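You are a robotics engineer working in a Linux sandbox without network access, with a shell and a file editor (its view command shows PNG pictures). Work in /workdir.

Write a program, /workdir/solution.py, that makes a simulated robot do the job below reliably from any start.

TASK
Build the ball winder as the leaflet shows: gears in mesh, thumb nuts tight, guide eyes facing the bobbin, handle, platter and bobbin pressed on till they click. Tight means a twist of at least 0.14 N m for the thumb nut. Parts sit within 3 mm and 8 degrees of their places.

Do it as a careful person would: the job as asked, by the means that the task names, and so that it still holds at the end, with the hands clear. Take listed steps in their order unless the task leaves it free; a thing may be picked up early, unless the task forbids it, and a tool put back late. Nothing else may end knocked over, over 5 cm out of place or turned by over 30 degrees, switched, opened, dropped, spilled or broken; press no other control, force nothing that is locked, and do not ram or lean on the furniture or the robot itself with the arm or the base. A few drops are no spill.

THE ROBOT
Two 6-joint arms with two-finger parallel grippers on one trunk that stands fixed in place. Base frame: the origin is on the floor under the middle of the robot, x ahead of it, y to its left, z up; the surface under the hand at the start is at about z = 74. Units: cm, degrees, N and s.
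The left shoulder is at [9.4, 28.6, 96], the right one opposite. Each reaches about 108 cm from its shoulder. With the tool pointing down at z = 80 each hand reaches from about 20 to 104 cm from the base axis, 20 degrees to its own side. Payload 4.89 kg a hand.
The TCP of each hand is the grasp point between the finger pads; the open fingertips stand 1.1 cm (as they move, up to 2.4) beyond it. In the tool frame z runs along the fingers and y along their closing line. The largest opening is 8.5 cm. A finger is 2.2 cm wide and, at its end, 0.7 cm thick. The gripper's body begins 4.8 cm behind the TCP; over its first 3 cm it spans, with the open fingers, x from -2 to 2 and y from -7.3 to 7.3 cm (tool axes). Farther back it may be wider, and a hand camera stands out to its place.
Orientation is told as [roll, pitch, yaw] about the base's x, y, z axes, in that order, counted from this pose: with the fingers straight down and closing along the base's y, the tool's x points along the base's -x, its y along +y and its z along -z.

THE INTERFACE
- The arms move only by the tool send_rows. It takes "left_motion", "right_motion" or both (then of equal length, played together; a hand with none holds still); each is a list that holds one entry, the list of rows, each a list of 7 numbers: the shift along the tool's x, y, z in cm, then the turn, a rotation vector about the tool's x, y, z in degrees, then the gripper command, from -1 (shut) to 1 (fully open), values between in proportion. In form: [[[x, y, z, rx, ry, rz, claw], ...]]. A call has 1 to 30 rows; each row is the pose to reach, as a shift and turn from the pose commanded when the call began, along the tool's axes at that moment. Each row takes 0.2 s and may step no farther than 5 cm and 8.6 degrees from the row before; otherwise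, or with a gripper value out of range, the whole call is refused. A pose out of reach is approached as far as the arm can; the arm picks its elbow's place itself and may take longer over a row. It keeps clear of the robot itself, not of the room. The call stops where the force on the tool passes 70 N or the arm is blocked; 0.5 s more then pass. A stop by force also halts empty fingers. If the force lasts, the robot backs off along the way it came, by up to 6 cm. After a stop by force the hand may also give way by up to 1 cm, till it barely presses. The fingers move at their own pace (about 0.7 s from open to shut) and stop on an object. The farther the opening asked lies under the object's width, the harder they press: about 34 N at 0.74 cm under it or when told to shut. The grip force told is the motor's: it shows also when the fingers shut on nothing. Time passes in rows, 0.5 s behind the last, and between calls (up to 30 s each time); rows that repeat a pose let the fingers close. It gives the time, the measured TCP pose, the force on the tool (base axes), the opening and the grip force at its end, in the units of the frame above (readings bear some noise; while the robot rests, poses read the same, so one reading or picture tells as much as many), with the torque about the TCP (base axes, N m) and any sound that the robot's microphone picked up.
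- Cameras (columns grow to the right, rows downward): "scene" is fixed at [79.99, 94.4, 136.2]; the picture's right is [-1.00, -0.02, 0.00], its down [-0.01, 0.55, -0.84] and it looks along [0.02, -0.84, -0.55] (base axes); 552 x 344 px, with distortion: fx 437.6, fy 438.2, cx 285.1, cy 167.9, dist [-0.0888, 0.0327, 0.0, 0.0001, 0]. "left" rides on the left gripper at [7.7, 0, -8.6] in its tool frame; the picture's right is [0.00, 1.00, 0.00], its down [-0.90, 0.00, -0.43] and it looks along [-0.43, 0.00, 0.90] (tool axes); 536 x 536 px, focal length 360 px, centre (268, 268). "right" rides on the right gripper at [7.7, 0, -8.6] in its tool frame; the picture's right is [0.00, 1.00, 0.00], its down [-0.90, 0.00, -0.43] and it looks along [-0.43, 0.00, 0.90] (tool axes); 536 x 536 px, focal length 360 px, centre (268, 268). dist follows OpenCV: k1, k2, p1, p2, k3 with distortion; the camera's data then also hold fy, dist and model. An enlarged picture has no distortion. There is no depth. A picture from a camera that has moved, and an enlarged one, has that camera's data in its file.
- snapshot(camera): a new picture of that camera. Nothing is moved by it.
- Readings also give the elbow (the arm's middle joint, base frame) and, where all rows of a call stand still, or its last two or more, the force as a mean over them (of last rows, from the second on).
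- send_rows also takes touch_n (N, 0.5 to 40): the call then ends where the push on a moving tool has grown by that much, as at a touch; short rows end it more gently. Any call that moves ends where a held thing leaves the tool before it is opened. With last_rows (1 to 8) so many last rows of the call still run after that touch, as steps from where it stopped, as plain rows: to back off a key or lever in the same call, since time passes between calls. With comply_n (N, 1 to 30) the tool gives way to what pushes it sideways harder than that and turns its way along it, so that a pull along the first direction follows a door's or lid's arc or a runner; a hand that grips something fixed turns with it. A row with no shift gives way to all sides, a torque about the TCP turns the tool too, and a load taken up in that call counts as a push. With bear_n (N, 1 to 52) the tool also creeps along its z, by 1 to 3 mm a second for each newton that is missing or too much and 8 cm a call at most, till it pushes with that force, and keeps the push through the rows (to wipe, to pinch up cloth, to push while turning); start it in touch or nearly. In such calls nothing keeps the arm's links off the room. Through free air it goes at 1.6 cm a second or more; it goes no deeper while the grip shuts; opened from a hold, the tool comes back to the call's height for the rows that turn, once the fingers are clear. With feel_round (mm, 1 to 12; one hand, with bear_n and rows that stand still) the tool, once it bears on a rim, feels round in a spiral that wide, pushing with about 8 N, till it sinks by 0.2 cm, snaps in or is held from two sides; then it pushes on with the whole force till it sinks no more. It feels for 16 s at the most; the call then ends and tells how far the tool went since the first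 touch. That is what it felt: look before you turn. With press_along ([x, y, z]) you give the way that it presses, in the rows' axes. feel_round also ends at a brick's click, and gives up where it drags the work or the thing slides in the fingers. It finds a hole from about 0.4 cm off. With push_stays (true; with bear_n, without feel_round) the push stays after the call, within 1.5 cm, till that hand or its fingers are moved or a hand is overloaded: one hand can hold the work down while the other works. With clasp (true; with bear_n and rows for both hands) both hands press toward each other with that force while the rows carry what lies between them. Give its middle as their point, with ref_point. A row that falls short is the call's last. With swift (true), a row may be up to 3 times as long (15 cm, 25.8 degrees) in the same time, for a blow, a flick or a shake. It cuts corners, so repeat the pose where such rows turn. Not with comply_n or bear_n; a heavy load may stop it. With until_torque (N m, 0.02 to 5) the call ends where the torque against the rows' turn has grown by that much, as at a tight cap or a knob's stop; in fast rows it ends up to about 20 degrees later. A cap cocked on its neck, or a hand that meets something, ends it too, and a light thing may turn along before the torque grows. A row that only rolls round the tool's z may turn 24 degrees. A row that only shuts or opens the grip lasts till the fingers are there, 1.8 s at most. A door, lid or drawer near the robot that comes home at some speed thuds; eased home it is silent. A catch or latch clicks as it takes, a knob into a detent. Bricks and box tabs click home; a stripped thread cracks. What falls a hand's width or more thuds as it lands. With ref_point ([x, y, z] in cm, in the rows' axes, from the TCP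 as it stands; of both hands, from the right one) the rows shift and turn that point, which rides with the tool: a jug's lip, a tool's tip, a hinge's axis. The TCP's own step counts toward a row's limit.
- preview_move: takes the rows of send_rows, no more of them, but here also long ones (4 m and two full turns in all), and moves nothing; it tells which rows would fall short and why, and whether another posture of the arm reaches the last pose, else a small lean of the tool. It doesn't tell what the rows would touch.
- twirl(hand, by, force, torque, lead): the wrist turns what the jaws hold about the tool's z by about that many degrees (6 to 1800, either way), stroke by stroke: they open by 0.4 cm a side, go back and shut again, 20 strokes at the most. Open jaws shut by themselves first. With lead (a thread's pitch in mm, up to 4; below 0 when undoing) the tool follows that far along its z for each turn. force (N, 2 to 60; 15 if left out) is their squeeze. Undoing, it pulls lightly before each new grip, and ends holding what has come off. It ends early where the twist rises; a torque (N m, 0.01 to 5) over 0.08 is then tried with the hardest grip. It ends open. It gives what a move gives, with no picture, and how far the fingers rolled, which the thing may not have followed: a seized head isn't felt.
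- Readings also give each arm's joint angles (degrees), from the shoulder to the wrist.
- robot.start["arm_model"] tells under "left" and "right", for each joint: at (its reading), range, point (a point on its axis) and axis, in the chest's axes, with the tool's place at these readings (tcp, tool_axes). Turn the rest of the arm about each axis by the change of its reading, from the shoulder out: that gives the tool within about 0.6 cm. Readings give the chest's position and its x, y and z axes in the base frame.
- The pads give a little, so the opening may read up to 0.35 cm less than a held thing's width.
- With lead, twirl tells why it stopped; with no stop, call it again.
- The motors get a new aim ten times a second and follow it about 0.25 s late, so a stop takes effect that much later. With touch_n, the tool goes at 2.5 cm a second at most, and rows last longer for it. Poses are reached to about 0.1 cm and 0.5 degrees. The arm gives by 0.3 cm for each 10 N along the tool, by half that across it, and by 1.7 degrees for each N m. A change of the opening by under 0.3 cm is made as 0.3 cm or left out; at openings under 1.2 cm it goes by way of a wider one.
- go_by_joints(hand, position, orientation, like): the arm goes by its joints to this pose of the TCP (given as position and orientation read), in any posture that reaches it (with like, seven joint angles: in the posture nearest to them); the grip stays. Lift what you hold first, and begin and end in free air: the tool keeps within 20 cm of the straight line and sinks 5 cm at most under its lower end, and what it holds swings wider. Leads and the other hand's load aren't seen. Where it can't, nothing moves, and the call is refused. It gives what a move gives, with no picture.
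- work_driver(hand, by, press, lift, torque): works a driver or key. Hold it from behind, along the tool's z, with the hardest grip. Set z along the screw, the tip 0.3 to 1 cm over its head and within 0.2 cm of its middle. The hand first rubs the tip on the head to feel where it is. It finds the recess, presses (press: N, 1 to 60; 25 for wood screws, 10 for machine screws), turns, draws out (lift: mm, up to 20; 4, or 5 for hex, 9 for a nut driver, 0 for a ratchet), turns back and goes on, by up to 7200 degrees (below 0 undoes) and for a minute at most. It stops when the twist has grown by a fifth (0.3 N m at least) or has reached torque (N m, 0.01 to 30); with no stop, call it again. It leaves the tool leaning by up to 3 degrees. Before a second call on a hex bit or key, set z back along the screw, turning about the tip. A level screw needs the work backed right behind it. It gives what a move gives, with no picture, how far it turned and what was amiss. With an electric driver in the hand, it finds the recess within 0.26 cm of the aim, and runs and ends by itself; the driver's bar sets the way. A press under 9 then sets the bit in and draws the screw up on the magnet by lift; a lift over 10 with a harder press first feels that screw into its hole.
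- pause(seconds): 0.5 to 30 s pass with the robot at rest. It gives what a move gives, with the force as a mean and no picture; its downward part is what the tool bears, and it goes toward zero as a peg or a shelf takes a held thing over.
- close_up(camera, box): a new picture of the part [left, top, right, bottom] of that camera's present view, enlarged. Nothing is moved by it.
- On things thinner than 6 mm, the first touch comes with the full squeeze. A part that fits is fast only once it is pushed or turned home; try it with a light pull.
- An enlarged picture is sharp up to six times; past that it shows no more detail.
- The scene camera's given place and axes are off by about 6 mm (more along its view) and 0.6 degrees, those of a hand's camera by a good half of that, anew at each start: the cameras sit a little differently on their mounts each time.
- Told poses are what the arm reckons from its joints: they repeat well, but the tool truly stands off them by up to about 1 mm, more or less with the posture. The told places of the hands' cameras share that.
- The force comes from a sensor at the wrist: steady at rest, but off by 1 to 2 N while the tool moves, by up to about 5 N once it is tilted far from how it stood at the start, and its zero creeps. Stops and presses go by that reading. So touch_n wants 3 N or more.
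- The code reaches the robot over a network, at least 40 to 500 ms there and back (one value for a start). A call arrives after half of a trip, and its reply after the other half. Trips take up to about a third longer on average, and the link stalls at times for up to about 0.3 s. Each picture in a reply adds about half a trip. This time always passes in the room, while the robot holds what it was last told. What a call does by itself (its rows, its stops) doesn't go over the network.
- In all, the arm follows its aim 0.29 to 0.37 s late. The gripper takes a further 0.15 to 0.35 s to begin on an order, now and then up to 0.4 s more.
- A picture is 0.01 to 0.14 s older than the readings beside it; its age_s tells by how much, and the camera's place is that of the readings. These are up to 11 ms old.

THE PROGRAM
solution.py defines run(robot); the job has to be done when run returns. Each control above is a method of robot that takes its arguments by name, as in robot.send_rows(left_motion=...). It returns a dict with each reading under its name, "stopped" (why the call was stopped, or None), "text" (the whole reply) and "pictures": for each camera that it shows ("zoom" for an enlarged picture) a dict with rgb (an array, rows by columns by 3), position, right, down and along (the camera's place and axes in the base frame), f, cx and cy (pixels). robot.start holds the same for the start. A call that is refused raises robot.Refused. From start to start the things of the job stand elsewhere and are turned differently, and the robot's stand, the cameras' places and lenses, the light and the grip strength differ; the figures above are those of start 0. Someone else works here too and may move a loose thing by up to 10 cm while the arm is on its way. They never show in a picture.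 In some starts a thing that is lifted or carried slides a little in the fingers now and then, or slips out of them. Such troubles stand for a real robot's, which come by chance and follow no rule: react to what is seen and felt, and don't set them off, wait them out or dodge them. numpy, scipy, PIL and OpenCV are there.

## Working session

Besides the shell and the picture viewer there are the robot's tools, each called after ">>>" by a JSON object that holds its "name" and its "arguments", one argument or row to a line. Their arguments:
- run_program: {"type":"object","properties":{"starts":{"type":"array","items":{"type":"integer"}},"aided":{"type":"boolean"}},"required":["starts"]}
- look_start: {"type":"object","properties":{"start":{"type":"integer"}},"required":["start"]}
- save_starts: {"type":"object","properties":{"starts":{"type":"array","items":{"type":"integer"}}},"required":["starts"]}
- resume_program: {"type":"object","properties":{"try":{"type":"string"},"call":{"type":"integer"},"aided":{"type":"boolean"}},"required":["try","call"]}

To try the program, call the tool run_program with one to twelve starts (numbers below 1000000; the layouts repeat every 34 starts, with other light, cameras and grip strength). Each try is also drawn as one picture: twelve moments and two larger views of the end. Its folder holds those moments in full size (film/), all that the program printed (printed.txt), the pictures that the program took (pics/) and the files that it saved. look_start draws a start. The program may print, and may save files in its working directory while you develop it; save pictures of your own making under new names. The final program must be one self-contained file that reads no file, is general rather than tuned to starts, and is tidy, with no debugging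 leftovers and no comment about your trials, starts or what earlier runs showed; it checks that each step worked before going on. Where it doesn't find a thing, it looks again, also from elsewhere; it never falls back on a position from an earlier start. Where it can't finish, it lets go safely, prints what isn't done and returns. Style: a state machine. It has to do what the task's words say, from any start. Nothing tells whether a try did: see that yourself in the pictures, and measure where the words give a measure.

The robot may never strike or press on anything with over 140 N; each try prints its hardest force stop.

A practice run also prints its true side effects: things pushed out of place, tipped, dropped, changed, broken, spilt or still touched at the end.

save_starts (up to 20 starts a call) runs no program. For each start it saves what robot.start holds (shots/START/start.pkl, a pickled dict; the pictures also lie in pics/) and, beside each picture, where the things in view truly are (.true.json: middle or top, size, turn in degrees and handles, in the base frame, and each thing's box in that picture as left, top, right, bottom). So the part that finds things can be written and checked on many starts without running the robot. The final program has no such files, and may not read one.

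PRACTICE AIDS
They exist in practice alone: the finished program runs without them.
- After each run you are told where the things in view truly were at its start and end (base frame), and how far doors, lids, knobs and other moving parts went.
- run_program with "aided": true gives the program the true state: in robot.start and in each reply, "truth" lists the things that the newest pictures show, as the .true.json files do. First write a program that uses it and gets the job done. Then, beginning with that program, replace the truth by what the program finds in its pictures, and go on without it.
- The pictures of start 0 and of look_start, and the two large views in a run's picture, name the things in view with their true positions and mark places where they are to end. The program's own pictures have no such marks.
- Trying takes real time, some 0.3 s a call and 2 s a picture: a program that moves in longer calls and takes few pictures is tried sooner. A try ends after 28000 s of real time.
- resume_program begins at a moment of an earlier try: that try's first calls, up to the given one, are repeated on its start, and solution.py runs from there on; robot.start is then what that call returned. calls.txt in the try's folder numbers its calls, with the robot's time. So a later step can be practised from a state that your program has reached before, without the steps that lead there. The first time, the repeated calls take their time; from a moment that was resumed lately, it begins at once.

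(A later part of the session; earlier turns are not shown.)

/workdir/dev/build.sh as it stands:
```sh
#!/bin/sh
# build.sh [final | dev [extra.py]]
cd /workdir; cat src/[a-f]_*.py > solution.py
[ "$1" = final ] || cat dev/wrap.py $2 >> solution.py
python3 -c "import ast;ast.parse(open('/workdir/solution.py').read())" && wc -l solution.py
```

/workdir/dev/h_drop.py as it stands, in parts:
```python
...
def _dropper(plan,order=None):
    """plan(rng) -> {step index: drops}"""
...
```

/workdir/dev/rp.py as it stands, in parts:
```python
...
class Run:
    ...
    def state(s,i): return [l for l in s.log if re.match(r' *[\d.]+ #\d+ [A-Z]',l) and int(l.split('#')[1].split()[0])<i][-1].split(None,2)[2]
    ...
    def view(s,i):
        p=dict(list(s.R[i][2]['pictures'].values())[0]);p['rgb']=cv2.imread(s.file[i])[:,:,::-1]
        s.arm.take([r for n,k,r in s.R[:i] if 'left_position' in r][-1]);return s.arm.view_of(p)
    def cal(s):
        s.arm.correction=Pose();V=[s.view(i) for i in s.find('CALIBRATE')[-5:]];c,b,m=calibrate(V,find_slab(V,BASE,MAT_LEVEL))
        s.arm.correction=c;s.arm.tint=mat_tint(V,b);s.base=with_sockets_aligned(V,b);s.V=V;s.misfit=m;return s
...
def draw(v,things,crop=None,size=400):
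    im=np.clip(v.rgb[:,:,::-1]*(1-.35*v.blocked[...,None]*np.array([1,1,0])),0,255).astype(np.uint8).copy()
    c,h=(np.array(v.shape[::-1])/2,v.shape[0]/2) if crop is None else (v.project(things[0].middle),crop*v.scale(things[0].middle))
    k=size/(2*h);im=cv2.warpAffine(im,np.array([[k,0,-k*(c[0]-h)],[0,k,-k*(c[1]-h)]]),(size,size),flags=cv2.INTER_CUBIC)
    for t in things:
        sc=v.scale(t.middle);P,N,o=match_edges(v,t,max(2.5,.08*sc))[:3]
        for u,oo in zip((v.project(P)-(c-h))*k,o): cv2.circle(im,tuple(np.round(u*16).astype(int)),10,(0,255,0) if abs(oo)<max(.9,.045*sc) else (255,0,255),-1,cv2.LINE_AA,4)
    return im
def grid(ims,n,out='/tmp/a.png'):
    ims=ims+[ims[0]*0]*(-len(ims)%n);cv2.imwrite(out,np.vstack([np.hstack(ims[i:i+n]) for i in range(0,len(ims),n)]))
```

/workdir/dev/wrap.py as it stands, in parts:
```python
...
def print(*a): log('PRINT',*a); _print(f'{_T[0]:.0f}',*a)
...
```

>>> {"name": "run_program", "arguments": {
  "starts": [111,202,207,208,215]
}}

```text
start 111: the program ran to its end; ended at 1290 s after 658 calls; force stops 0; side effects: none; picture: runs/014_start111/film.png
truly, at the start (base frame, cm): winder base middle [84.2, 11.9, 78.0], turned -135.0 degrees; thrust collar middle [83.5, 31.0, 75.0], turned -135.0 degrees; thrust collar middle [79.3, 26.8, 75.0], turned -135.0 degrees; thrust collar middle [75.0, 22.5, 75.0], turned -135.0 degrees; crank gear middle [105.4, 27.5, 75.8], turned -135.0 degrees; idler gear middle [94.1, 36.0, 75.7], turned -135.0 degrees; spindle pinion middle [101.9, 42.3, 77.2], turned -135.0 degrees; short yarn guide middle [68.3, -8.2, 79.1], turned -135.0 degrees; tall yarn guide middle [63.4, -13.2, 81.1], turned -135.0 degrees; thumb nut middle [70.1, 17.6,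 75.3], turned -135.0 degrees; thumb nut middle [65.5, 13.0, 75.3], turned -135.0 degrees; crank handle middle [113.2, 36.7, 77.3], turned -135.0 degrees; bobbin platter middle [59.1, 3.1, 76.0], turned -135.0 degrees; winder bobbin middle [51.7, -5.0, 78.7], turned -135.0 degrees; guide block middle [65.8, -10.7, 75.6], turned -135.0 degrees; grey project board middle [82.1, 14.1, 74.3], turned -135.0 degrees
truly, at the end (base frame, cm): winder base middle [84.6, 11.9, 78.0], turned -133.0 degrees; thrust collar middle [83.5, 31.0, 75.0], turned -135.0 degrees; crank gear middle [89.9, 17.5, 79.4], turned -134.0 degrees; idler gear middle [94.1, 36.0, 75.7], turned -135.0 degrees; spindle pinion middle [81.6, 8.7, 80.8], turned -133.0 degrees; short yarn guide middle [73.7, 5.4, 79.9], turned 46.0 degrees; tall yarn guide middle [78.6, 0.7, 81.9], turned 46.0 degrees; thumb nut middle [70.1, 17.6, 75.3], turned -135.0 degrees; thumb nut middle [65.5, 13.0, 75.3], turned -135.0 degrees; crank handle middle [92.2, 19.9, 81.9], turned -150.0 degrees; bobbin platter middle [81.6, 8.7, 83.9], turned -138.0 degrees; winder bobbin middle [81.6, 8.7, 87.0], turned -136.0 degrees
left []
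cpu 134

start 202: the program ran to its end; ended at 658 s after 364 calls; force stops 0; side effects: none; picture: runs/014_start202/film.png
truly, at the start (base frame, cm): winder base middle [79.9, 6.9, 78.0], turned -135.0 degrees; thrust collar middle [79.2, 26.0, 75.0], turned -135.0 degrees; thrust collar middle [75.0, 21.7, 75.0], turned -135.0 degrees; thrust collar middle [70.7, 17.5, 75.0], turned -135.0 degrees; crank gear middle [101.1, 22.3, 75.8], turned -135.0 degrees; idler gear middle [89.9, 30.9, 75.7], turned -135.0 degrees; spindle pinion middle [97.7, 37.2, 77.2], turned -135.0 degrees; short yarn guide middle [63.8, -13.2, 79.1], turned -135.0 degrees; tall yarn guide middle [58.9, -18.1, 81.1], turned -135.0 degrees; thumb nut middle [65.7, 12.6, 75.3], turned -135.0 degrees; thumb nut middle [61.1, 8.0, 75.3], turned -135.0 degrees; crank handle middle [109.0, 31.5, 77.3], turned -135.0 degrees; bobbin platter middle [54.7, -1.9, 76.0], turned -135.0 degrees; winder bobbin middle [47.2, -9.9, 78.7], turned -135.0 degrees; guide block middle [61.4, -15.7, 75.6], turned -135.0 degrees
truly, at the end (base frame, cm): winder base middle [79.9, 6.9, 78.0], turned -135.0 degrees; thrust collar middle [79.2, 26.0, 75.0], turned -135.0 degrees; crank gear middle [85.4, 12.3, 79.4], turned -135.0 degrees; idler gear middle [89.9, 30.9, 75.7], turned -135.0 degrees; spindle pinion middle [76.8, 3.8, 80.8], turned -134.0 degrees; short yarn guide middle [68.8, 0.7, 79.9], turned -136.0 degrees; tall yarn guide middle [73.6, -4.1, 81.9], turned -135.0 degrees; thumb nut middle [65.7, 12.6, 75.3], turned -135.0 degrees; thumb nut middle [61.1, 8.0, 75.3], turned -135.0 degrees; crank handle middle [87.7, 14.7, 81.9], turned -117.0 degrees; bobbin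 platter middle [76.8, 3.8, 83.9], turned -139.0 degrees; winder bobbin middle [76.8, 3.8, 87.0], turned -127.0 degrees
left []
cpu 58

start 207: the program ran to its end; ended at 608 s after 344 calls; force stops 0; side effects: none; picture: runs/014_start207/film.png
truly, at the start (base frame, cm): winder base middle [82.6, 10.4, 78.0], turned -135.0 degrees; thrust collar middle [82.0, 29.5, 75.0], turned -135.0 degrees; thrust collar middle [77.8, 25.2, 75.0], turned -135.0 degrees; thrust collar middle [73.5, 21.0, 75.0], turned -135.0 degrees; crank gear middle [103.9, 25.8, 75.8], turned -135.0 degrees; idler gear middle [92.6, 34.4, 75.7], turned -135.0 degrees; spindle pinion middle [100.4, 40.7, 77.2], turned -135.0 degrees; short yarn guide middle [66.7, -9.7, 79.1], turned -135.0 degrees; tall yarn guide middle [61.7, -14.7, 81.1], turned -135.0 degrees; thumb nut middle [68.5, 16.1, 75.3], turned -135.0 degrees; thumb nut middle [63.9, 11.5, 75.3], turned -135.0 degrees; crank handle middle [111.7, 35.0, 77.3], turned -135.0 degrees; bobbin platter middle [57.5, 1.6, 76.0], turned -135.0 degrees; winder bobbin middle [50.1, -6.5, 78.7], turned -135.0 degrees; guide block middle [64.2, -12.2, 75.6], turned -135.0 degrees; grey project board middle [80.5, 12.5, 74.3], turned -135.0 degrees
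truly, at the end (base frame, cm): winder base middle [82.7, 10.4, 78.0], turned -135.0 degrees; thrust collar middle [82.0, 29.5, 75.0], turned -135.0 degrees; crank gear middle [88.2, 15.8, 79.4], turned -134.0 degrees; idler gear middle [92.6, 34.4, 75.7], turned -135.0 degrees; spindle pinion middle [79.6, 7.3, 80.8], turned -133.0 degrees; short yarn guide middle [71.6, 4.1, 79.9], turned -135.0 degrees; tall yarn guide middle [76.4, -0.7, 81.9], turned 45.0 degrees; thumb nut middle [68.5, 16.1, 75.3], turned -135.0 degrees; thumb nut middle [63.9, 11.5, 75.3], turned -135.0 degrees; crank handle middle [90.5, 18.2, 81.9], turned -148.0 degrees; bobbin platter middle [79.6, 7.3, 83.9], turned -138.0 degrees; winder bobbin middle [79.6, 7.3, 87.0], turned -105.0 degrees
left []
cpu 63

start 208: the program ran to its end; ended at 592 s after 356 calls; force stops 0; side effects: none; picture: runs/014_start208/film.png
truly, at the start (base frame, cm): winder base middle [84.2, 11.9, 78.0], turned -135.0 degrees; thrust collar middle [83.5, 31.0, 75.0], turned -135.0 degrees; thrust collar middle [79.3, 26.8, 75.0], turned -135.0 degrees; thrust collar middle [75.0, 22.5, 75.0], turned -135.0 degrees; crank gear middle [105.4, 27.5, 75.8], turned -135.0 degrees; idler gear middle [94.1, 36.0, 75.7], turned -135.0 degrees; spindle pinion middle [101.9, 42.3, 77.2], turned -135.0 degrees; short yarn guide middle [68.3, -8.2, 79.1], turned -135.0 degrees; tall yarn guide middle [63.4, -13.2, 81.1], turned -135.0 degrees; thumb nut middle [70.1, 17.6, 75.3], turned -135.0 degrees; thumb nut middle [65.5, 13.0, 75.3], turned -135.0 degrees; crank handle middle [113.2, 36.7, 77.3], turned -135.0 degrees; bobbin platter middle [59.1, 3.1, 76.0], turned -135.0 degrees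; winder bobbin middle [51.7, -5.0, 78.7], turned -135.0 degrees; guide block middle [65.8, -10.7, 75.6], turned -135.0 degrees; grey project board middle [82.1, 14.1, 74.3], turned -135.0 degrees
truly, at the end (base frame, cm): winder base middle [84.2, 11.9, 78.0], turned -135.0 degrees; thrust collar middle [83.5, 31.0, 75.0], turned -135.0 degrees; crank gear middle [89.7, 17.4, 79.4], turned -135.0 degrees; idler gear middle [94.1, 36.0, 75.7], turned -135.0 degrees; spindle pinion middle [81.2, 8.9, 80.8], turned -134.0 degrees; short yarn guide middle [73.2, 5.7, 79.9], turned -135.0 degrees; tall yarn guide middle [78.0, 0.9, 81.9], turned 45.0 degrees; thumb nut middle [70.1, 17.6, 75.3], turned -135.0 degrees; thumb nut middle [65.5, 13.0, 75.3], turned -135.0 degrees; crank handle middle [92.1, 19.7, 81.9], turned -155.0 degrees; bobbin platter middle [81.2, 8.9, 83.9], turned -138.0 degrees; winder bobbin middle [81.2, 8.9, 87.0], turned -138.0 degrees
left []
cpu 67

start 215: the program ran to its end; ended at 803 s after 482 calls; force stops 0; side effects: none; picture: runs/014_start215/film.png
truly, at the start (base frame, cm): winder base middle [84.0, 11.8, 78.0], turned -135.0 degrees; thrust collar middle [83.2, 30.9, 75.0], turned -135.0 degrees; thrust collar middle [79.0, 26.6, 75.0], turned -135.0 degrees; thrust collar middle [74.8, 22.3, 75.0], turned -135.0 degrees; crank gear middle [105.1, 27.5, 75.8], turned -135.0 degrees; idler gear middle [93.7, 35.9, 75.7], turned -135.0 degrees; spindle pinion middle [101.5, 42.3, 77.2], turned -135.0 degrees; short yarn guide middle [68.3, -8.5, 79.1], turned -135.0 degrees; tall yarn guide middle [63.4, -13.5, 81.1], turned -135.0 degrees; thumb nut middle [69.8, 17.3, 75.3], turned -135.0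 degrees; thumb nut middle [65.3, 12.7, 75.3], turned -135.0 degrees; crank handle middle [112.8, 36.8, 77.3], turned -135.0 degrees; bobbin platter middle [59.0, 2.8, 76.0], turned -135.0 degrees; winder bobbin middle [51.6, -5.4, 78.7], turned -135.0 degrees; guide block middle [65.8, -11.0, 75.6], turned -135.0 degrees; grey project board middle [81.9, 13.9, 74.3], turned -135.0 degrees
truly, at the end (base frame, cm): winder base middle [84.0, 11.8, 78.0], turned -135.0 degrees; thrust collar middle [83.2, 30.9, 75.0], turned -135.0 degrees; crank gear middle [89.5, 17.3, 79.4], turned -138.0 degrees; idler gear middle [93.7, 35.9, 75.7], turned -135.0 degrees; spindle pinion middle [81.0, 8.7, 80.8], turned -133.0 degrees; short yarn guide middle [73.1, 5.5, 79.9], turned -135.0 degrees; tall yarn guide middle [78.0, 0.7, 81.9], turned 46.0 degrees; thumb nut middle [69.8, 17.3, 75.3], turned -135.0 degrees; thumb nut middle [65.3, 12.7, 75.3], turned -135.0 degrees; crank handle middle [91.9, 19.5, 81.9], turned 140.0 degrees; bobbin platter middle [81.0, 8.7, 83.9], turned -138.0 degrees; winder bobbin middle [81.0, 8.7, 87.0], turned -63.0 degrees
left []
cpu 103
```

```bash
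cd /workdir; for d in runs/014_start{111,215}; do echo "=== $d"; grep -E "DROP|PRINT|anyhow|pinch|SET_DOWN|sits" $d/log.txt | awk -v d=$d '(d~/111/ && $1>640) || d~/215/' | cut -c1-130; done
```

```text
=== runs/014_start111
 648.1    anyhow tall yarn guide [-12.12 -24.27  -3.34] h146.9 l87.9 e0.52 f0.17
 660.2    anyhow tall yarn guide [-15.14 -22.24 -10.06] h-59.8 l73.1 e0.38 f0.09
 672.1    anyhow tall yarn guide [29.36  3.06  2.26] h-178.0 l30.6 e0.70 f0.77
 750.1 PRINT SETTLE (tall yarn guide): it does not go down to its seat
 765.2 PRINT CARRY (tall yarn guide): it has turned in the fingers
 803.4 PRINT SETTLE (tall yarn guide): it does not go down to its seat
 835.7 PRINT SETTLE (tall yarn guide): it does not go down to its seat
 867.7 PRINT SETTLE (tall yarn guide): it does not go down to its seat
 899.7 PRINT SETTLE (tall yarn guide): it does not go down to its seat
 930.6 PRINT SETTLE (tall yarn guide): it does not go down to its seat
 981.2    sits True tall yarn guide [12.15  3.48  1.17] h-3.0 l0.2 e0.93 f0.73 [-0.05  0.08 -0.03]
1002.1 PRINT APPROACH (short yarn guide): it is no longer where it was
1026.8 PRINT APPROACH (short yarn guide): it is no longer where it was
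1061.8    anyhow short yarn guide [-44.41 -27.18  -0.3 ] h89.7 l78.1 e0.41 f0.11
1073.0    anyhow short yarn guide [-37.28 -26.69   2.64] h-29.9 l132.6 e0.43 f0.14
1084.4    anyhow short yarn guide [-24.41 -24.78  -0.56] h-8.0 l138.0 e0.47 f0.06
1096.1    anyhow short yarn guide [-23.65 -23.7   -8.52] h159.7 l101.1 e0.50 f0.24
1096.1 PRINT SEARCH (short yarn guide): it is not in sight
1138.6    anyhow short yarn guide [16.73  2.98  3.54] h79.3 l89.9 e0.77 f0.63
1138.6    pinch [76.87 -1.19 80.22] y15.0 t-22.0 6.5
1150.9 #581 SET_DOWN short yarn guide
1179.5    anyhow short yarn guide [28.32 -6.62  0.72] h-170.4 l89.3 e0.96 f0.73
1179.5 PRINT SET_DOWN (short yarn guide): it was set down for a better grip
1205.5    DROP f -0.11
1209.9 PRINT CARRY (short yarn guide): it slipped out of the fingers
1244.9    anyhow short yarn guide [28.35 -6.2   0.7 ] h-104.1 l89.2 e0.96 f0.72
1285.2    sits True short yarn guide [12.05 -2.74  1.15] h0.5 l0.1 e0.96 f0.70 [-0.01  0.09 -0.05]
1290.1 PRINT The ball winder is built.
=== runs/014_start215
  68.0    sits True thrust collar [-7.84 -0.04  2.84] h-0.1 l0.1 e0.90 f0.83 [-0.02 -0.04  0.04]
  98.2    sits True thrust collar [ 4.29 -0.02  2.88] h3.0 l0.1 e0.87 f0.79 [-0.01 -0.02  0.08]
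 111.1    DROP f 0.35
 115.5 PRINT CARRY (spindle pinion): it slipped out of the fingers
 146.4 PRINT GRASP (spindle pinion): it is no longer where it was
 179.1    anyhow spindle pinion [-37.27  -7.84  -0.  ] h121.8 l0.2 e0.96 f0.92
 209.9    sits True spindle pinion [4.31 0.01 3.56] h0.5 l0.0 e0.96 f0.94 [ 0.01  0.01 -0.04]
 238.8    sits True crank gear [-7.81  0.02  3.52] h-0.2 l0.1 e0.96 f0.95 [ 0.01  0.02 -0.08]
 265.4    sits True bobbin platter [4.32 0.03 7.75] h-0.6 l0.1 e0.97 f0.98 [ 0.02  0.03 -0.05]
 277.6    DROP f -0.45
 282.1 PRINT CARRY (crank handle): it slipped out of the fingers
 308.9    anyhow crank handle [-38.4    2.92   0.71] h-55.4 l87.4 e0.94 f0.85
 308.9    pinch [111.52  39.8   77.25] y0.0 t-44.0 6.6
 319.1 #197 SET_DOWN crank handle
 341.4    anyhow crank handle [ -3.79 -11.04   0.82] h-166.2 l89.8 e0.95 f0.90
 341.4 PRINT SET_DOWN (crank handle): it was set down for a better grip
 379.0    sits True crank handle [-11.06   0.14   4.68] h-0.4 l0.6 e0.99 f0.86 [0.06 0.13 0.08]
 394.4    DROP f 0.58
 399.5 PRINT CARRY (winder bobbin): it slipped out of the fingers
 429.3    anyhow winder bobbin [28.32 -8.71  1.89] h-153.7 l92.2 e1.00 f0.95
 440.2 PRINT CARRY (winder bobbin): it slipped out of the fingers
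 470.8    anyhow winder bobbin [ 29.23 -10.56   1.92] h129.4 l92.3 e1.00 f0.95
 507.1    sits True winder bobbin [4.27 0.01 8.32] h2.7 l0.1 e0.99 f0.96 [-0.03  0.01  0.02]
 520.9    DROP f 0.32
 525.6 PRINT CARRY (tall yarn guide): it slipped out of the fingers
 548.8 PRINT APPROACH (tall yarn guide): it is no longer where it was
 578.9    anyhow tall yarn guide [-39.21 -21.41  -9.59] h88.4 l73.2 e0.50 f0.01
 587.7    anyhow tall yarn guide [-53.12 -24.44 -12.71] h-77.9 l0.5 e0.44 f-0.09
 598.3    anyhow tall yarn guide [-10.49 -26.67   1.49] h-176.5 l99.9 e0.43 f-0.01
 609.5    anyhow tall yarn guide [33.79  7.42  0.71] h-26.5 l90.3 e0.92 f0.80
 609.5    pinch [ 69.75 -14.22  77.26] y45.0 t0.0 2.5
 620.4 #374 SET_DOWN tall yarn guide
 644.5    anyhow tall yarn guide [31.74 -5.97  0.73] h168.7 l89.9 e0.94 f0.90
 644.5 PRINT SET_DOWN (tall yarn guide): it was set down for a better grip
 682.6    sits False tall yarn guide [12.19  3.47  1.19] h86.3 l0.2 e0.93 f0.93 [-0.01  0.07 -0.01]
 689.9    anyhow tall yarn guide [12.14  3.47  1.09] h179.7 l0.2 e0.90 f0.77
 689.9    sits True tall yarn guide [12.15  3.45  1.09] h179.7 l0.0 e0.90 f0.77 [-0.05  0.05 -0.11]
 704.2    DROP f 0.59
 708.6 PRINT CARRY (short yarn guide): it slipped out of the fingers
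 735.0 PRINT APPROACH (short yarn guide): it is no longer where it was
 769.2    anyhow short yarn guide [21.67  1.2  -0.05] h174.2 l0.2 e0.78 f0.74
 798.5    sits True short yarn guide [12.24 -3.33  1.1 ] h0.5 l0.5 e0.97 f0.87 [ 0.04  0.07 -0.1 ]
 802.8 PRINT The ball winder is built.
```

```bash
cd /workdir && awk '$1>600 && $1<985' runs/014_start111/log.txt | grep -vE "gears|   seen|tint" | cut -c1-190 | head -90
```

```text
 613.5    anyhow tall yarn guide [-20.25 -23.76  -7.58] h-41.0 l102.3 e0.37 f0.24
 624.3    anyhow tall yarn guide [-35.83 -25.56  -0.22] h-88.4 l90.4 e0.53 f0.14
 636.0    anyhow tall yarn guide [-40.38 -22.72  -8.83] h-59.2 l30.7 e0.37 f0.19
 648.1    anyhow tall yarn guide [-12.12 -24.27  -3.34] h146.9 l87.9 e0.52 f0.17
 660.2    anyhow tall yarn guide [-15.14 -22.24 -10.06] h-59.8 l73.1 e0.38 f0.09
 672.1    anyhow tall yarn guide [29.36  3.06  2.26] h-178.0 l30.6 e0.70 f0.77
 672.1 #362 APPROACH tall yarn guide
 677.8    follow tall yarn guide [29.32  2.99  2.26] h-179.8 l30.6 e0.83 f0.68 goal [68.89 -7.6  84.71] y44.4 t30.0
 683.2    felt False off goal [ 0.01 -0.02 -0.02] [68.89 -7.6  84.71] y44.4 t30.0
 683.2 #367 GRASP tall yarn guide
 683.2    follow tall yarn guide [29.38  3.01  2.26] h-179.1 l30.6 e0.95 f0.70 goal [68.82 -7.62 84.71] y45.0 t30.0
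 685.4 #369 CARRY tall yarn guide
 690.5    base winder base [-0.02 -0.01  0.  ] h0.1 l0.0 e0.67 f0.59 shift 0.03
 690.5    held [0.09 0.   9.07] slant -0.4 spin -180.0 -> [0.15 0.   9.02] slant -1.0 spin -180.0 e0.96/0.96
 690.5 #374 INSERT tall yarn guide
 694.9      #377 send_rows {'touch_n': 4.0} [78.06, 0.97, 87.15] F [0.5, 0.4, 2.4] w 1.47 ['stopped in row 3 TOUCH']
 694.9    felt True off goal [ 0.07 -0.02  2.29] [78.06  0.97 87.15] y44.9 t-1.0
 694.9 #377 SETTLE tall yarn guide
 699.0      #378 send_rows {'bear_n': 8.0} [77.95, 0.95, 87.12] F [-1.4, 0.6, 8.1] w 1.47 []
 699.0    pressed [-0.04 -0.04  2.26]
 716.0      #379 send_rows {'bear_n': 8.0, 'feel_round': 5} [78.54, 1.1, 87.11] F [-2.7, 3.8, 8.6] w 1.47 ['the left tool went since the first touch: [0.57, 0.16, -0.01]']
 716.0    pressed [0.55 0.11 2.25]
 733.0      #380 send_rows {'bear_n': 8.0, 'feel_round': 5} [79.09, 1.21, 87.08] F [-2.9, 2.7, 7.4] w 1.47 ['the left tool went since the first touch: [0.55, 0.12, -0.01]']
 733.0    pressed [1.1  0.22 2.22]
 750.1      #381 send_rows {'bear_n': 8.0, 'feel_round': 5} [79.62, 1.36, 87.08] F [-3.4, 3.6, 9.2] w 1.47 ['the left tool went since the first touch: [0.52, 0.17, -0.01]']
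 750.1    pressed [1.63 0.37 2.22]
 750.1 PRINT SETTLE (tall yarn guide): it does not go down to its seat
 750.1 #381 RECOVER tall yarn guide
 757.7    base winder base [-0.01 -0.01  0.  ] h-0.1 l0.0 e0.96 f0.73 shift 0.03
 757.7 #385 CARRY tall yarn guide
 765.2    base winder base [0.02 0.09 0.  ] h-0.2 l0.0 e1.00 f0.85 shift 0.14
 765.2    held [0.15 0.   9.02] slant -1.0 spin -180.0 -> [0.91 0.   8.87] slant -10.6 spin 180.0 e0.75/0.93
 765.2 PRINT CARRY (tall yarn guide): it has turned in the fingers
 765.2 #390 RECOVER tall yarn guide
 774.5    base winder base [-0.02  0.    0.  ] h-0.1 l0.0 e0.95 f0.73 shift 0.03
 774.5 #394 CARRY tall yarn guide
 782.0    base winder base [-0.01 -0.    0.  ] h0.0 l0.0 e0.96 f0.85 shift 0.01
 782.0    held [0.91 0.   8.87] slant -10.6 spin 180.0 -> [0.81 0.   8.81] slant -9.9 spin -180.0 e0.82/0.82
 782.0 #399 INSERT tall yarn guide
 785.2      #401 send_rows {'touch_n': 4.0} [77.57, 0.54, 87.07] F [-1.5, 0.7, 1.3] w 1.47 ['stopped in row 3 TOUCH']
 785.2    felt True off goal [0.08 0.05 2.41] [77.57  0.54 87.07] y45.0 t-9.9
 785.2 #401 SETTLE tall yarn guide
 789.5      #402 send_rows {'bear_n': 8.0} [77.53, 0.46, 87.04] F [-1.9, 1.1, 7.7] w 1.47 []
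 789.5    pressed [ 0.04 -0.03  2.38]
 797.6      #403 send_rows {'bear_n': 8.0, 'feel_round': 5} [77.15, 0.61, 85.58] F [-1.6, 1.0, 1.1] w 1.47 ['the left tool went since the first touch: [-0.41, 0.14, -1.46]', 'stopped in row 
 797.6    pressed [-0.34  0.12  0.92]
 800.5      #404 send_rows {'bear_n': 8.0} [77.16, 0.59, 85.57] F [-2.2, 0.9, 7.3] w 1.47 []
 803.4      #405 send_rows {'bear_n': 8.0} [77.19, 0.56, 85.56] F [-1.1, 0.4, 7.9] w 1.47 []
 803.4 PRINT SETTLE (tall yarn guide): it does not go down to its seat
 803.4 #405 RECOVER tall yarn guide
 812.4    base winder base [-0.02 -0.   -0.  ] h0.0 l0.0 e0.94 f0.73 shift 0.02
 812.4 #410 CARRY tall yarn guide
 820.0    base winder base [-0.03 -0.02  0.  ] h-0.0 l0.0 e0.91 f0.81 shift 0.04
 820.0    held [0.81 0.   8.81] slant -9.9 spin -180.0 -> [0.73 0.   8.76] slant -9.1 spin -180.0 e0.89/0.89
 820.0 #415 INSERT tall yarn guide
 824.3      #417 send_rows {'touch_n': 4.0} [77.57, 0.59, 85.58] F [-0.7, 0.4, 1.4] w 1.47 ['stopped in row 8 TOUCH']
 824.3    felt True off goal [0.03 0.05 0.97] [77.57  0.59 85.58] y45.2 t-9.0
 824.3 #417 SETTLE tall yarn guide
 827.1      #418 send_rows {'bear_n': 8.0} [77.57, 0.58, 85.55] F [-1.9, 1.3, 7.8] w 1.47 []
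 827.1    pressed [0.03 0.04 0.94]
 830.0      #419 send_rows {'bear_n': 8.0} [77.58, 0.53, 85.54] F [-2.5, 0.5, 6.6] w 1.47 []
 832.8      #420 send_rows {'bear_n': 8.0} [77.56, 0.5, 85.53] F [-2.2, 0.3, 7.4] w 1.47 []
 835.7      #421 send_rows {'bear_n': 8.0} [77.58, 0.51, 85.54] F [-1.9, 1.2, 7.2] w 1.47 []
 835.7 PRINT SETTLE (tall yarn guide): it does not go down to its seat
 835.7 #421 RECOVER tall yarn guide
 844.7    base winder base [-0.01 -0.    0.  ] h-0.0 l0.0 e0.94 f0.71 shift 0.02
 844.7 #426 CARRY tall yarn guide
 852.2    base winder base [-0.03 -0.01  0.  ] h0.1 l0.0 e0.92 f0.85 shift 0.04
 852.2    held [0.73 0.   8.76] slant -9.1 spin -180.0 -> [0.66 0.   8.73] slant -8.3 spin 180.0 e0.92/0.92
 852.2 #431 INSERT tall yarn guide
 856.3      #433 send_rows {'touch_n': 4.0} [77.61, 0.6, 85.58] F [-1.6, 0.2, 1.6] w 1.47 ['stopped in row 7 TOUCH']
 856.3    felt True off goal [0.04 0.03 1.01] [77.61  0.6  85.58] y45.0 t-8.1
 856.3 #433 SETTLE tall yarn guide
 859.2      #434 send_rows {'bear_n': 8.0} [77.62, 0.59, 85.55] F [-3.1, 0.5, 7.9] w 1.47 []
 859.2    pressed [0.05 0.02 0.98]
 862.0      #435 send_rows {'bear_n': 8.0} [77.61, 0.53, 85.53] F [-3.6, 1.4, 7.2] w 1.47 []
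 864.9      #436 send_rows {'bear_n': 8.0} [77.59, 0.53, 85.53] F [-1.9, 0.9, 7.5] w 1.47 []
 867.7      #437 send_rows {'bear_n': 8.0} [77.58, 0.52, 85.53] F [-0.7, 1.3, 9.0] w 1.47 []
 867.7 PRINT SETTLE (tall yarn guide): it does not go down to its seat
 867.7 #437 RECOVER tall yarn guide
 876.8    base winder base [-0.    0.02  0.  ] h-0.0 l0.0 e0.92 f0.71 shift 0.03
 876.8 #442 CARRY tall yarn guide
 884.3    base winder base [-0.02  0.01  0.  ] h0.1 l0.0 e0.94 f0.86 shift 0.04
 884.3    held [0.66 0.   8.73] slant -8.3 spin 180.0 -> [0.61 0.   8.67] slant -7.6 spin 180.0 e0.92/0.92
 884.3 #447 INSERT tall yarn guide
 888.3      #449 send_rows {'touch_n': 4.0} [77.65, 0.62, 85.58] F [-1.3, 0.8, 1.3] w 1.47 ['stopped in row 7 TOUCH']
 888.3    felt True off goal [0.03 0.01 1.07] [77.65  0.62 85.58] y45.1 t-7.6
 888.3 #449 SETTLE tall yarn guide
 891.1      #450 send_rows {'bear_n': 8.0} [77.66, 0.6, 85.56] F [-2.6, 1.1, 8.0] w 1.47 []
 891.1    pressed [ 0.04 -0.01  1.05]
```

```bash
cd /workdir && cat dev/rp.py; ls runs/014_start111/pics | sed -n '1,3p'; ls runs/014_start111/pics | wc -l;  awk '$1>892 && $1<985' runs/014_start111/log.txt | grep -E "held|felt|pressed|base" | cut -c1-190
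```

```text
import pickle,time,sys,json,glob,re,os
exec(''.join(open(f).read() for f in sorted(glob.glob('/workdir/src/[a-f]_*.py'))))
np.set_printoptions(precision=2,suppress=True,linewidth=190)
KN={k.name:k for k in(COLLAR,PINION,IDLER,CRANK,NUT,PLATTER,HANDLE,BOBBIN,TALL_GUIDE,SHORT_GUIDE,BASE,BLOCK)}
class Run:
    def __init__(s,d):
        s.d=d=glob.glob(f'/workdir/runs/{d}')[0];s.R=pickle.load(open(d+'/rec.pkl','rb'));s.log=open(d+'/log.txt').read().split('\n')
        fs=sorted((f for f in glob.glob(d+'/pics/*.png') if '/000_' not in f),key=lambda f:int(os.path.basename(f).split('_')[0]))
        s.idx=[i for i,(n,k,r) in enumerate(s.R) if i and r['pictures']];s.file=dict(zip(s.idx,fs[-len(s.idx):]))
        s.start=s.R[0][2]
        for c,p in s.start['pictures'].items(): p['rgb']=cv2.imread(f'{d}/pics/000_{c}.png')[:,:,::-1]
        s.arm=Arm(s,'left');s.cache={}
    def state(s,i): return [l for l in s.log if re.match(r' *[\d.]+ #\d+ [A-Z]',l) and int(l.split('#')[1].split()[0])<i][-1].split(None,2)[2]
    def find(s,txt): return [i for i in s.idx if txt in s.state(i)]
    def view(s,i):
        p=dict(list(s.R[i][2]['pictures'].values())[0]);p['rgb']=cv2.imread(s.file[i])[:,:,::-1]
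        s.arm.take([r for n,k,r in s.R[:i] if 'left_position' in r][-1]);return s.arm.view_of(p)
    def cal(s):
        s.arm.correction=Pose();V=[s.view(i) for i in s.find('CALIBRATE')[-5:]];c,b,m=calibrate(V,find_slab(V,BASE,MAT_LEVEL))
        s.arm.correction=c;s.arm.tint=mat_tint(V,b);s.base=with_sockets_aligned(V,b);s.V=V;s.misfit=m;return s
    def at(s,k,u,v,z=0,sunk=False): return Thing(k,s.base.pose@Pose((u,v,z)),sunk)
def draw(v,things,crop=None,size=400):
    im=np.clip(v.rgb[:,:,::-1]*(1-.35*v.blocked[...,None]*np.array([1,1,0])),0,255).astype(np.uint8).copy()
    c,h=(np.array(v.shape[::-1])/2,v.shape[0]/2) if crop is None else (v.project(things[0].middle),crop*v.scale(things[0].middle))
    k=size/(2*h);im=cv2.warpAffine(im,np.array([[k,0,-k*(c[0]-h)],[0,k,-k*(c[1]-h)]]),(size,size),flags=cv2.INTER_CUBIC)
    for t in things:
        sc=v.scale(t.middle);P,N,o=match_edges(v,t,max(2.5,.08*sc))[:3]
        for u,oo in zip((v.project(P)-(c-h))*k,o): cv2.circle(im,tuple(np.round(u*16).astype(int)),10,(0,255,0) if abs(oo)<max(.9,.045*sc) else (255,0,255),-1,cv2.LINE_AA,4)
    return im
def grid(ims,n,out='/tmp/a.png'):
    ims=ims+[ims[0]*0]*(-len(ims)%n);cv2.imwrite(out,np.vstack([np.hstack(ims[i:i+n]) for i in range(0,len(ims),n)]))
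000_left.json
000_left.png
000_right.json
460
 907.4    base winder base [-0.03  0.   -0.  ] h-0.0 l0.0 e0.91 f0.71 shift 0.03
 915.0    base winder base [-0.01 -0.    0.  ] h0.0 l0.0 e0.93 f0.86 shift 0.02
 915.0    held [0.61 0.   8.67] slant -7.6 spin 180.0 -> [0.46 0.   8.56] slant -6.0 spin 180.0 e0.93/0.93
 918.8    felt True off goal [ 0.04 -0.04  1.19] [77.73  0.65 85.59] y45.0 t-6.0
 921.9    pressed [ 0.05 -0.03  1.19]
 939.6    base winder base [-0.    0.03 -0.  ] h-0.0 l0.0 e0.91 f0.74 shift 0.04
 947.1    base winder base [0.04 0.1  0.  ] h-0.0 l0.0 e0.88 f0.82 shift 0.12
 947.1    held [0.46 0.   8.56] slant -6.0 spin 180.0 -> [0.05 0.   8.36] slant -2.1 spin -180.0 e0.88/0.88
 950.9    felt True off goal [0.03 0.01 1.43] [78.21  1.19 85.63] y-134.9 t-2.1
 954.1    pressed [0.04 0.   1.42]
 970.4      #482 send_rows {'bear_n': 8.0, 'feel_round': 5} [77.91, 1.24, 83.99] F [-0.3, 0.8, 1.3] w 1.47 ['the left tool went since the first touch: [-0.32, 0.04, -1.62]', 'stopped in row 
 970.4    pressed [-0.27  0.06 -0.21]
 972.2    pressed [-0.25  0.04 -0.22]
 981.2    base winder base [-0.03  0.02  0.  ] h-0.0 l0.0 e0.96 f0.73 shift 0.04
```

```bash
cd /workdir && cat > /tmp/q.py <<'E'
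exec(open('/workdir/dev/rp.py').read())
r=Run('014_start111').cal()
ids=[i for i in r.idx if 362<i<375 or 405<i<416]
print(ids,[r.state(i) for i in ids])
grid([draw(r.view(i),[],size=440) for i in ids][:8],4)
E
python3 /tmp/q.py
```

```text
[365, 368, 373, 374, 410, 414, 415] ['APPROACH tall yarn guide', 'GRASP tall yarn guide', 'CARRY tall yarn guide', 'CARRY tall yarn guide', 'RECOVER tall yarn guide', 'CARRY tall yarn guide', 'CARRY tall yarn guide']
```

View /tmp/a.png

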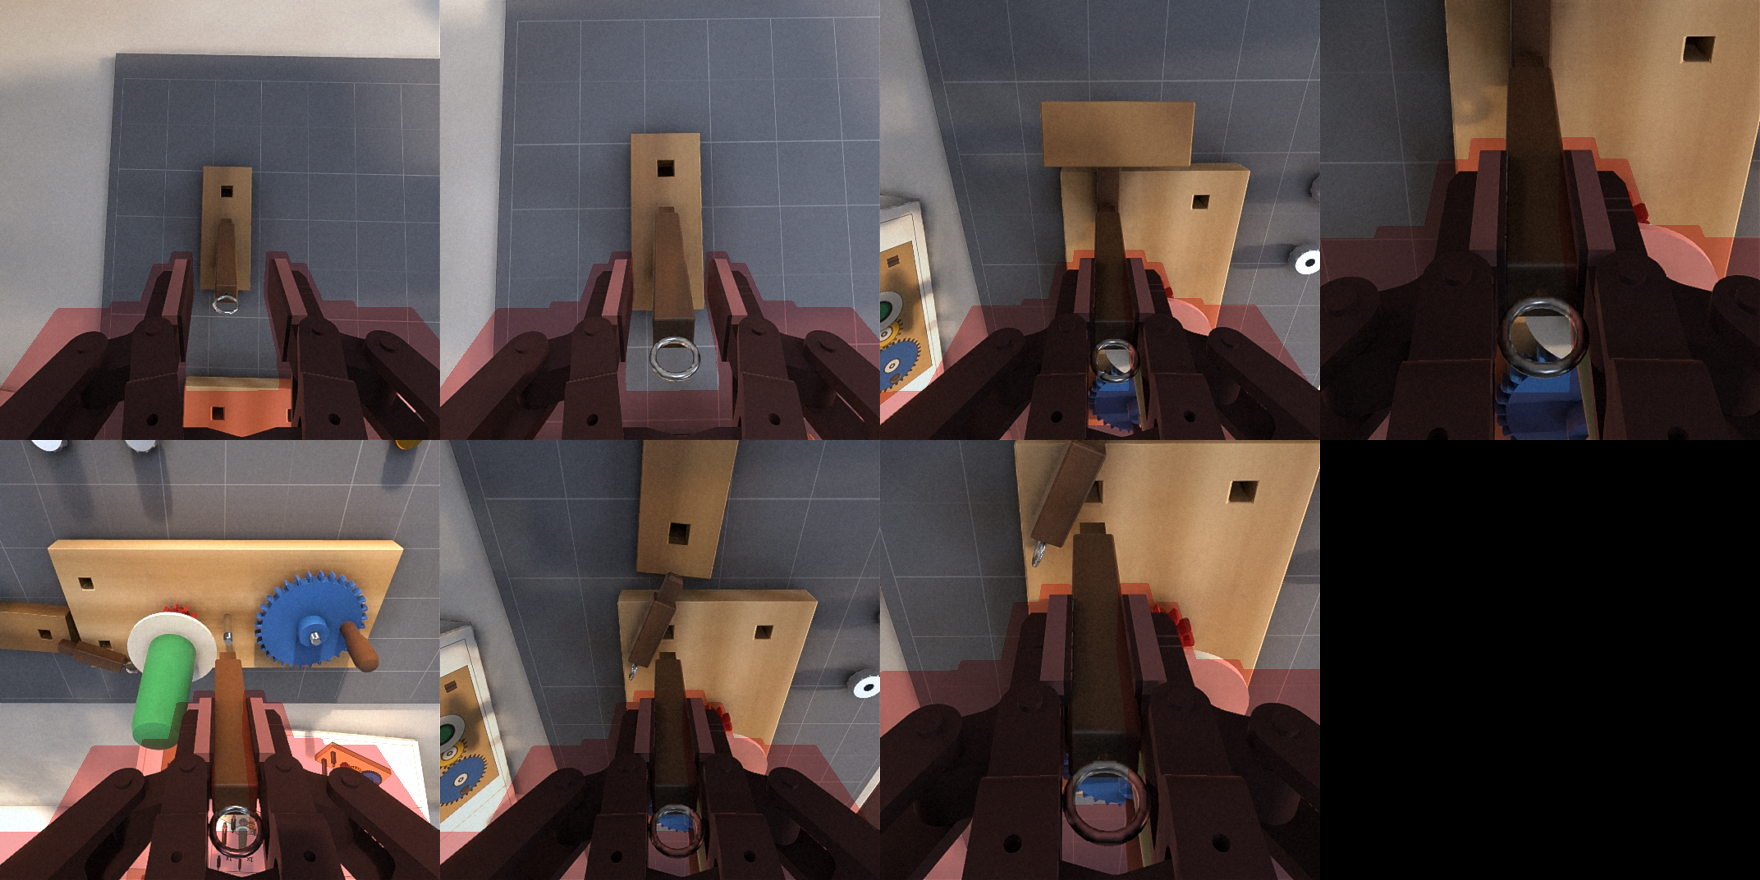

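```bash
cd /workdir && (cat dev/h_drop.py; cat <<'E'
def _leaflet(s): pass
def _hook():
    _dropper(lambda rng:{0:1,1:0,2:1,3:0,4:1,5:1,6:1,7:1,8:1})
E
) > /tmp/h.py && dev/build.sh dev /tmp/h.py
```

```text
1871 solution.py
```

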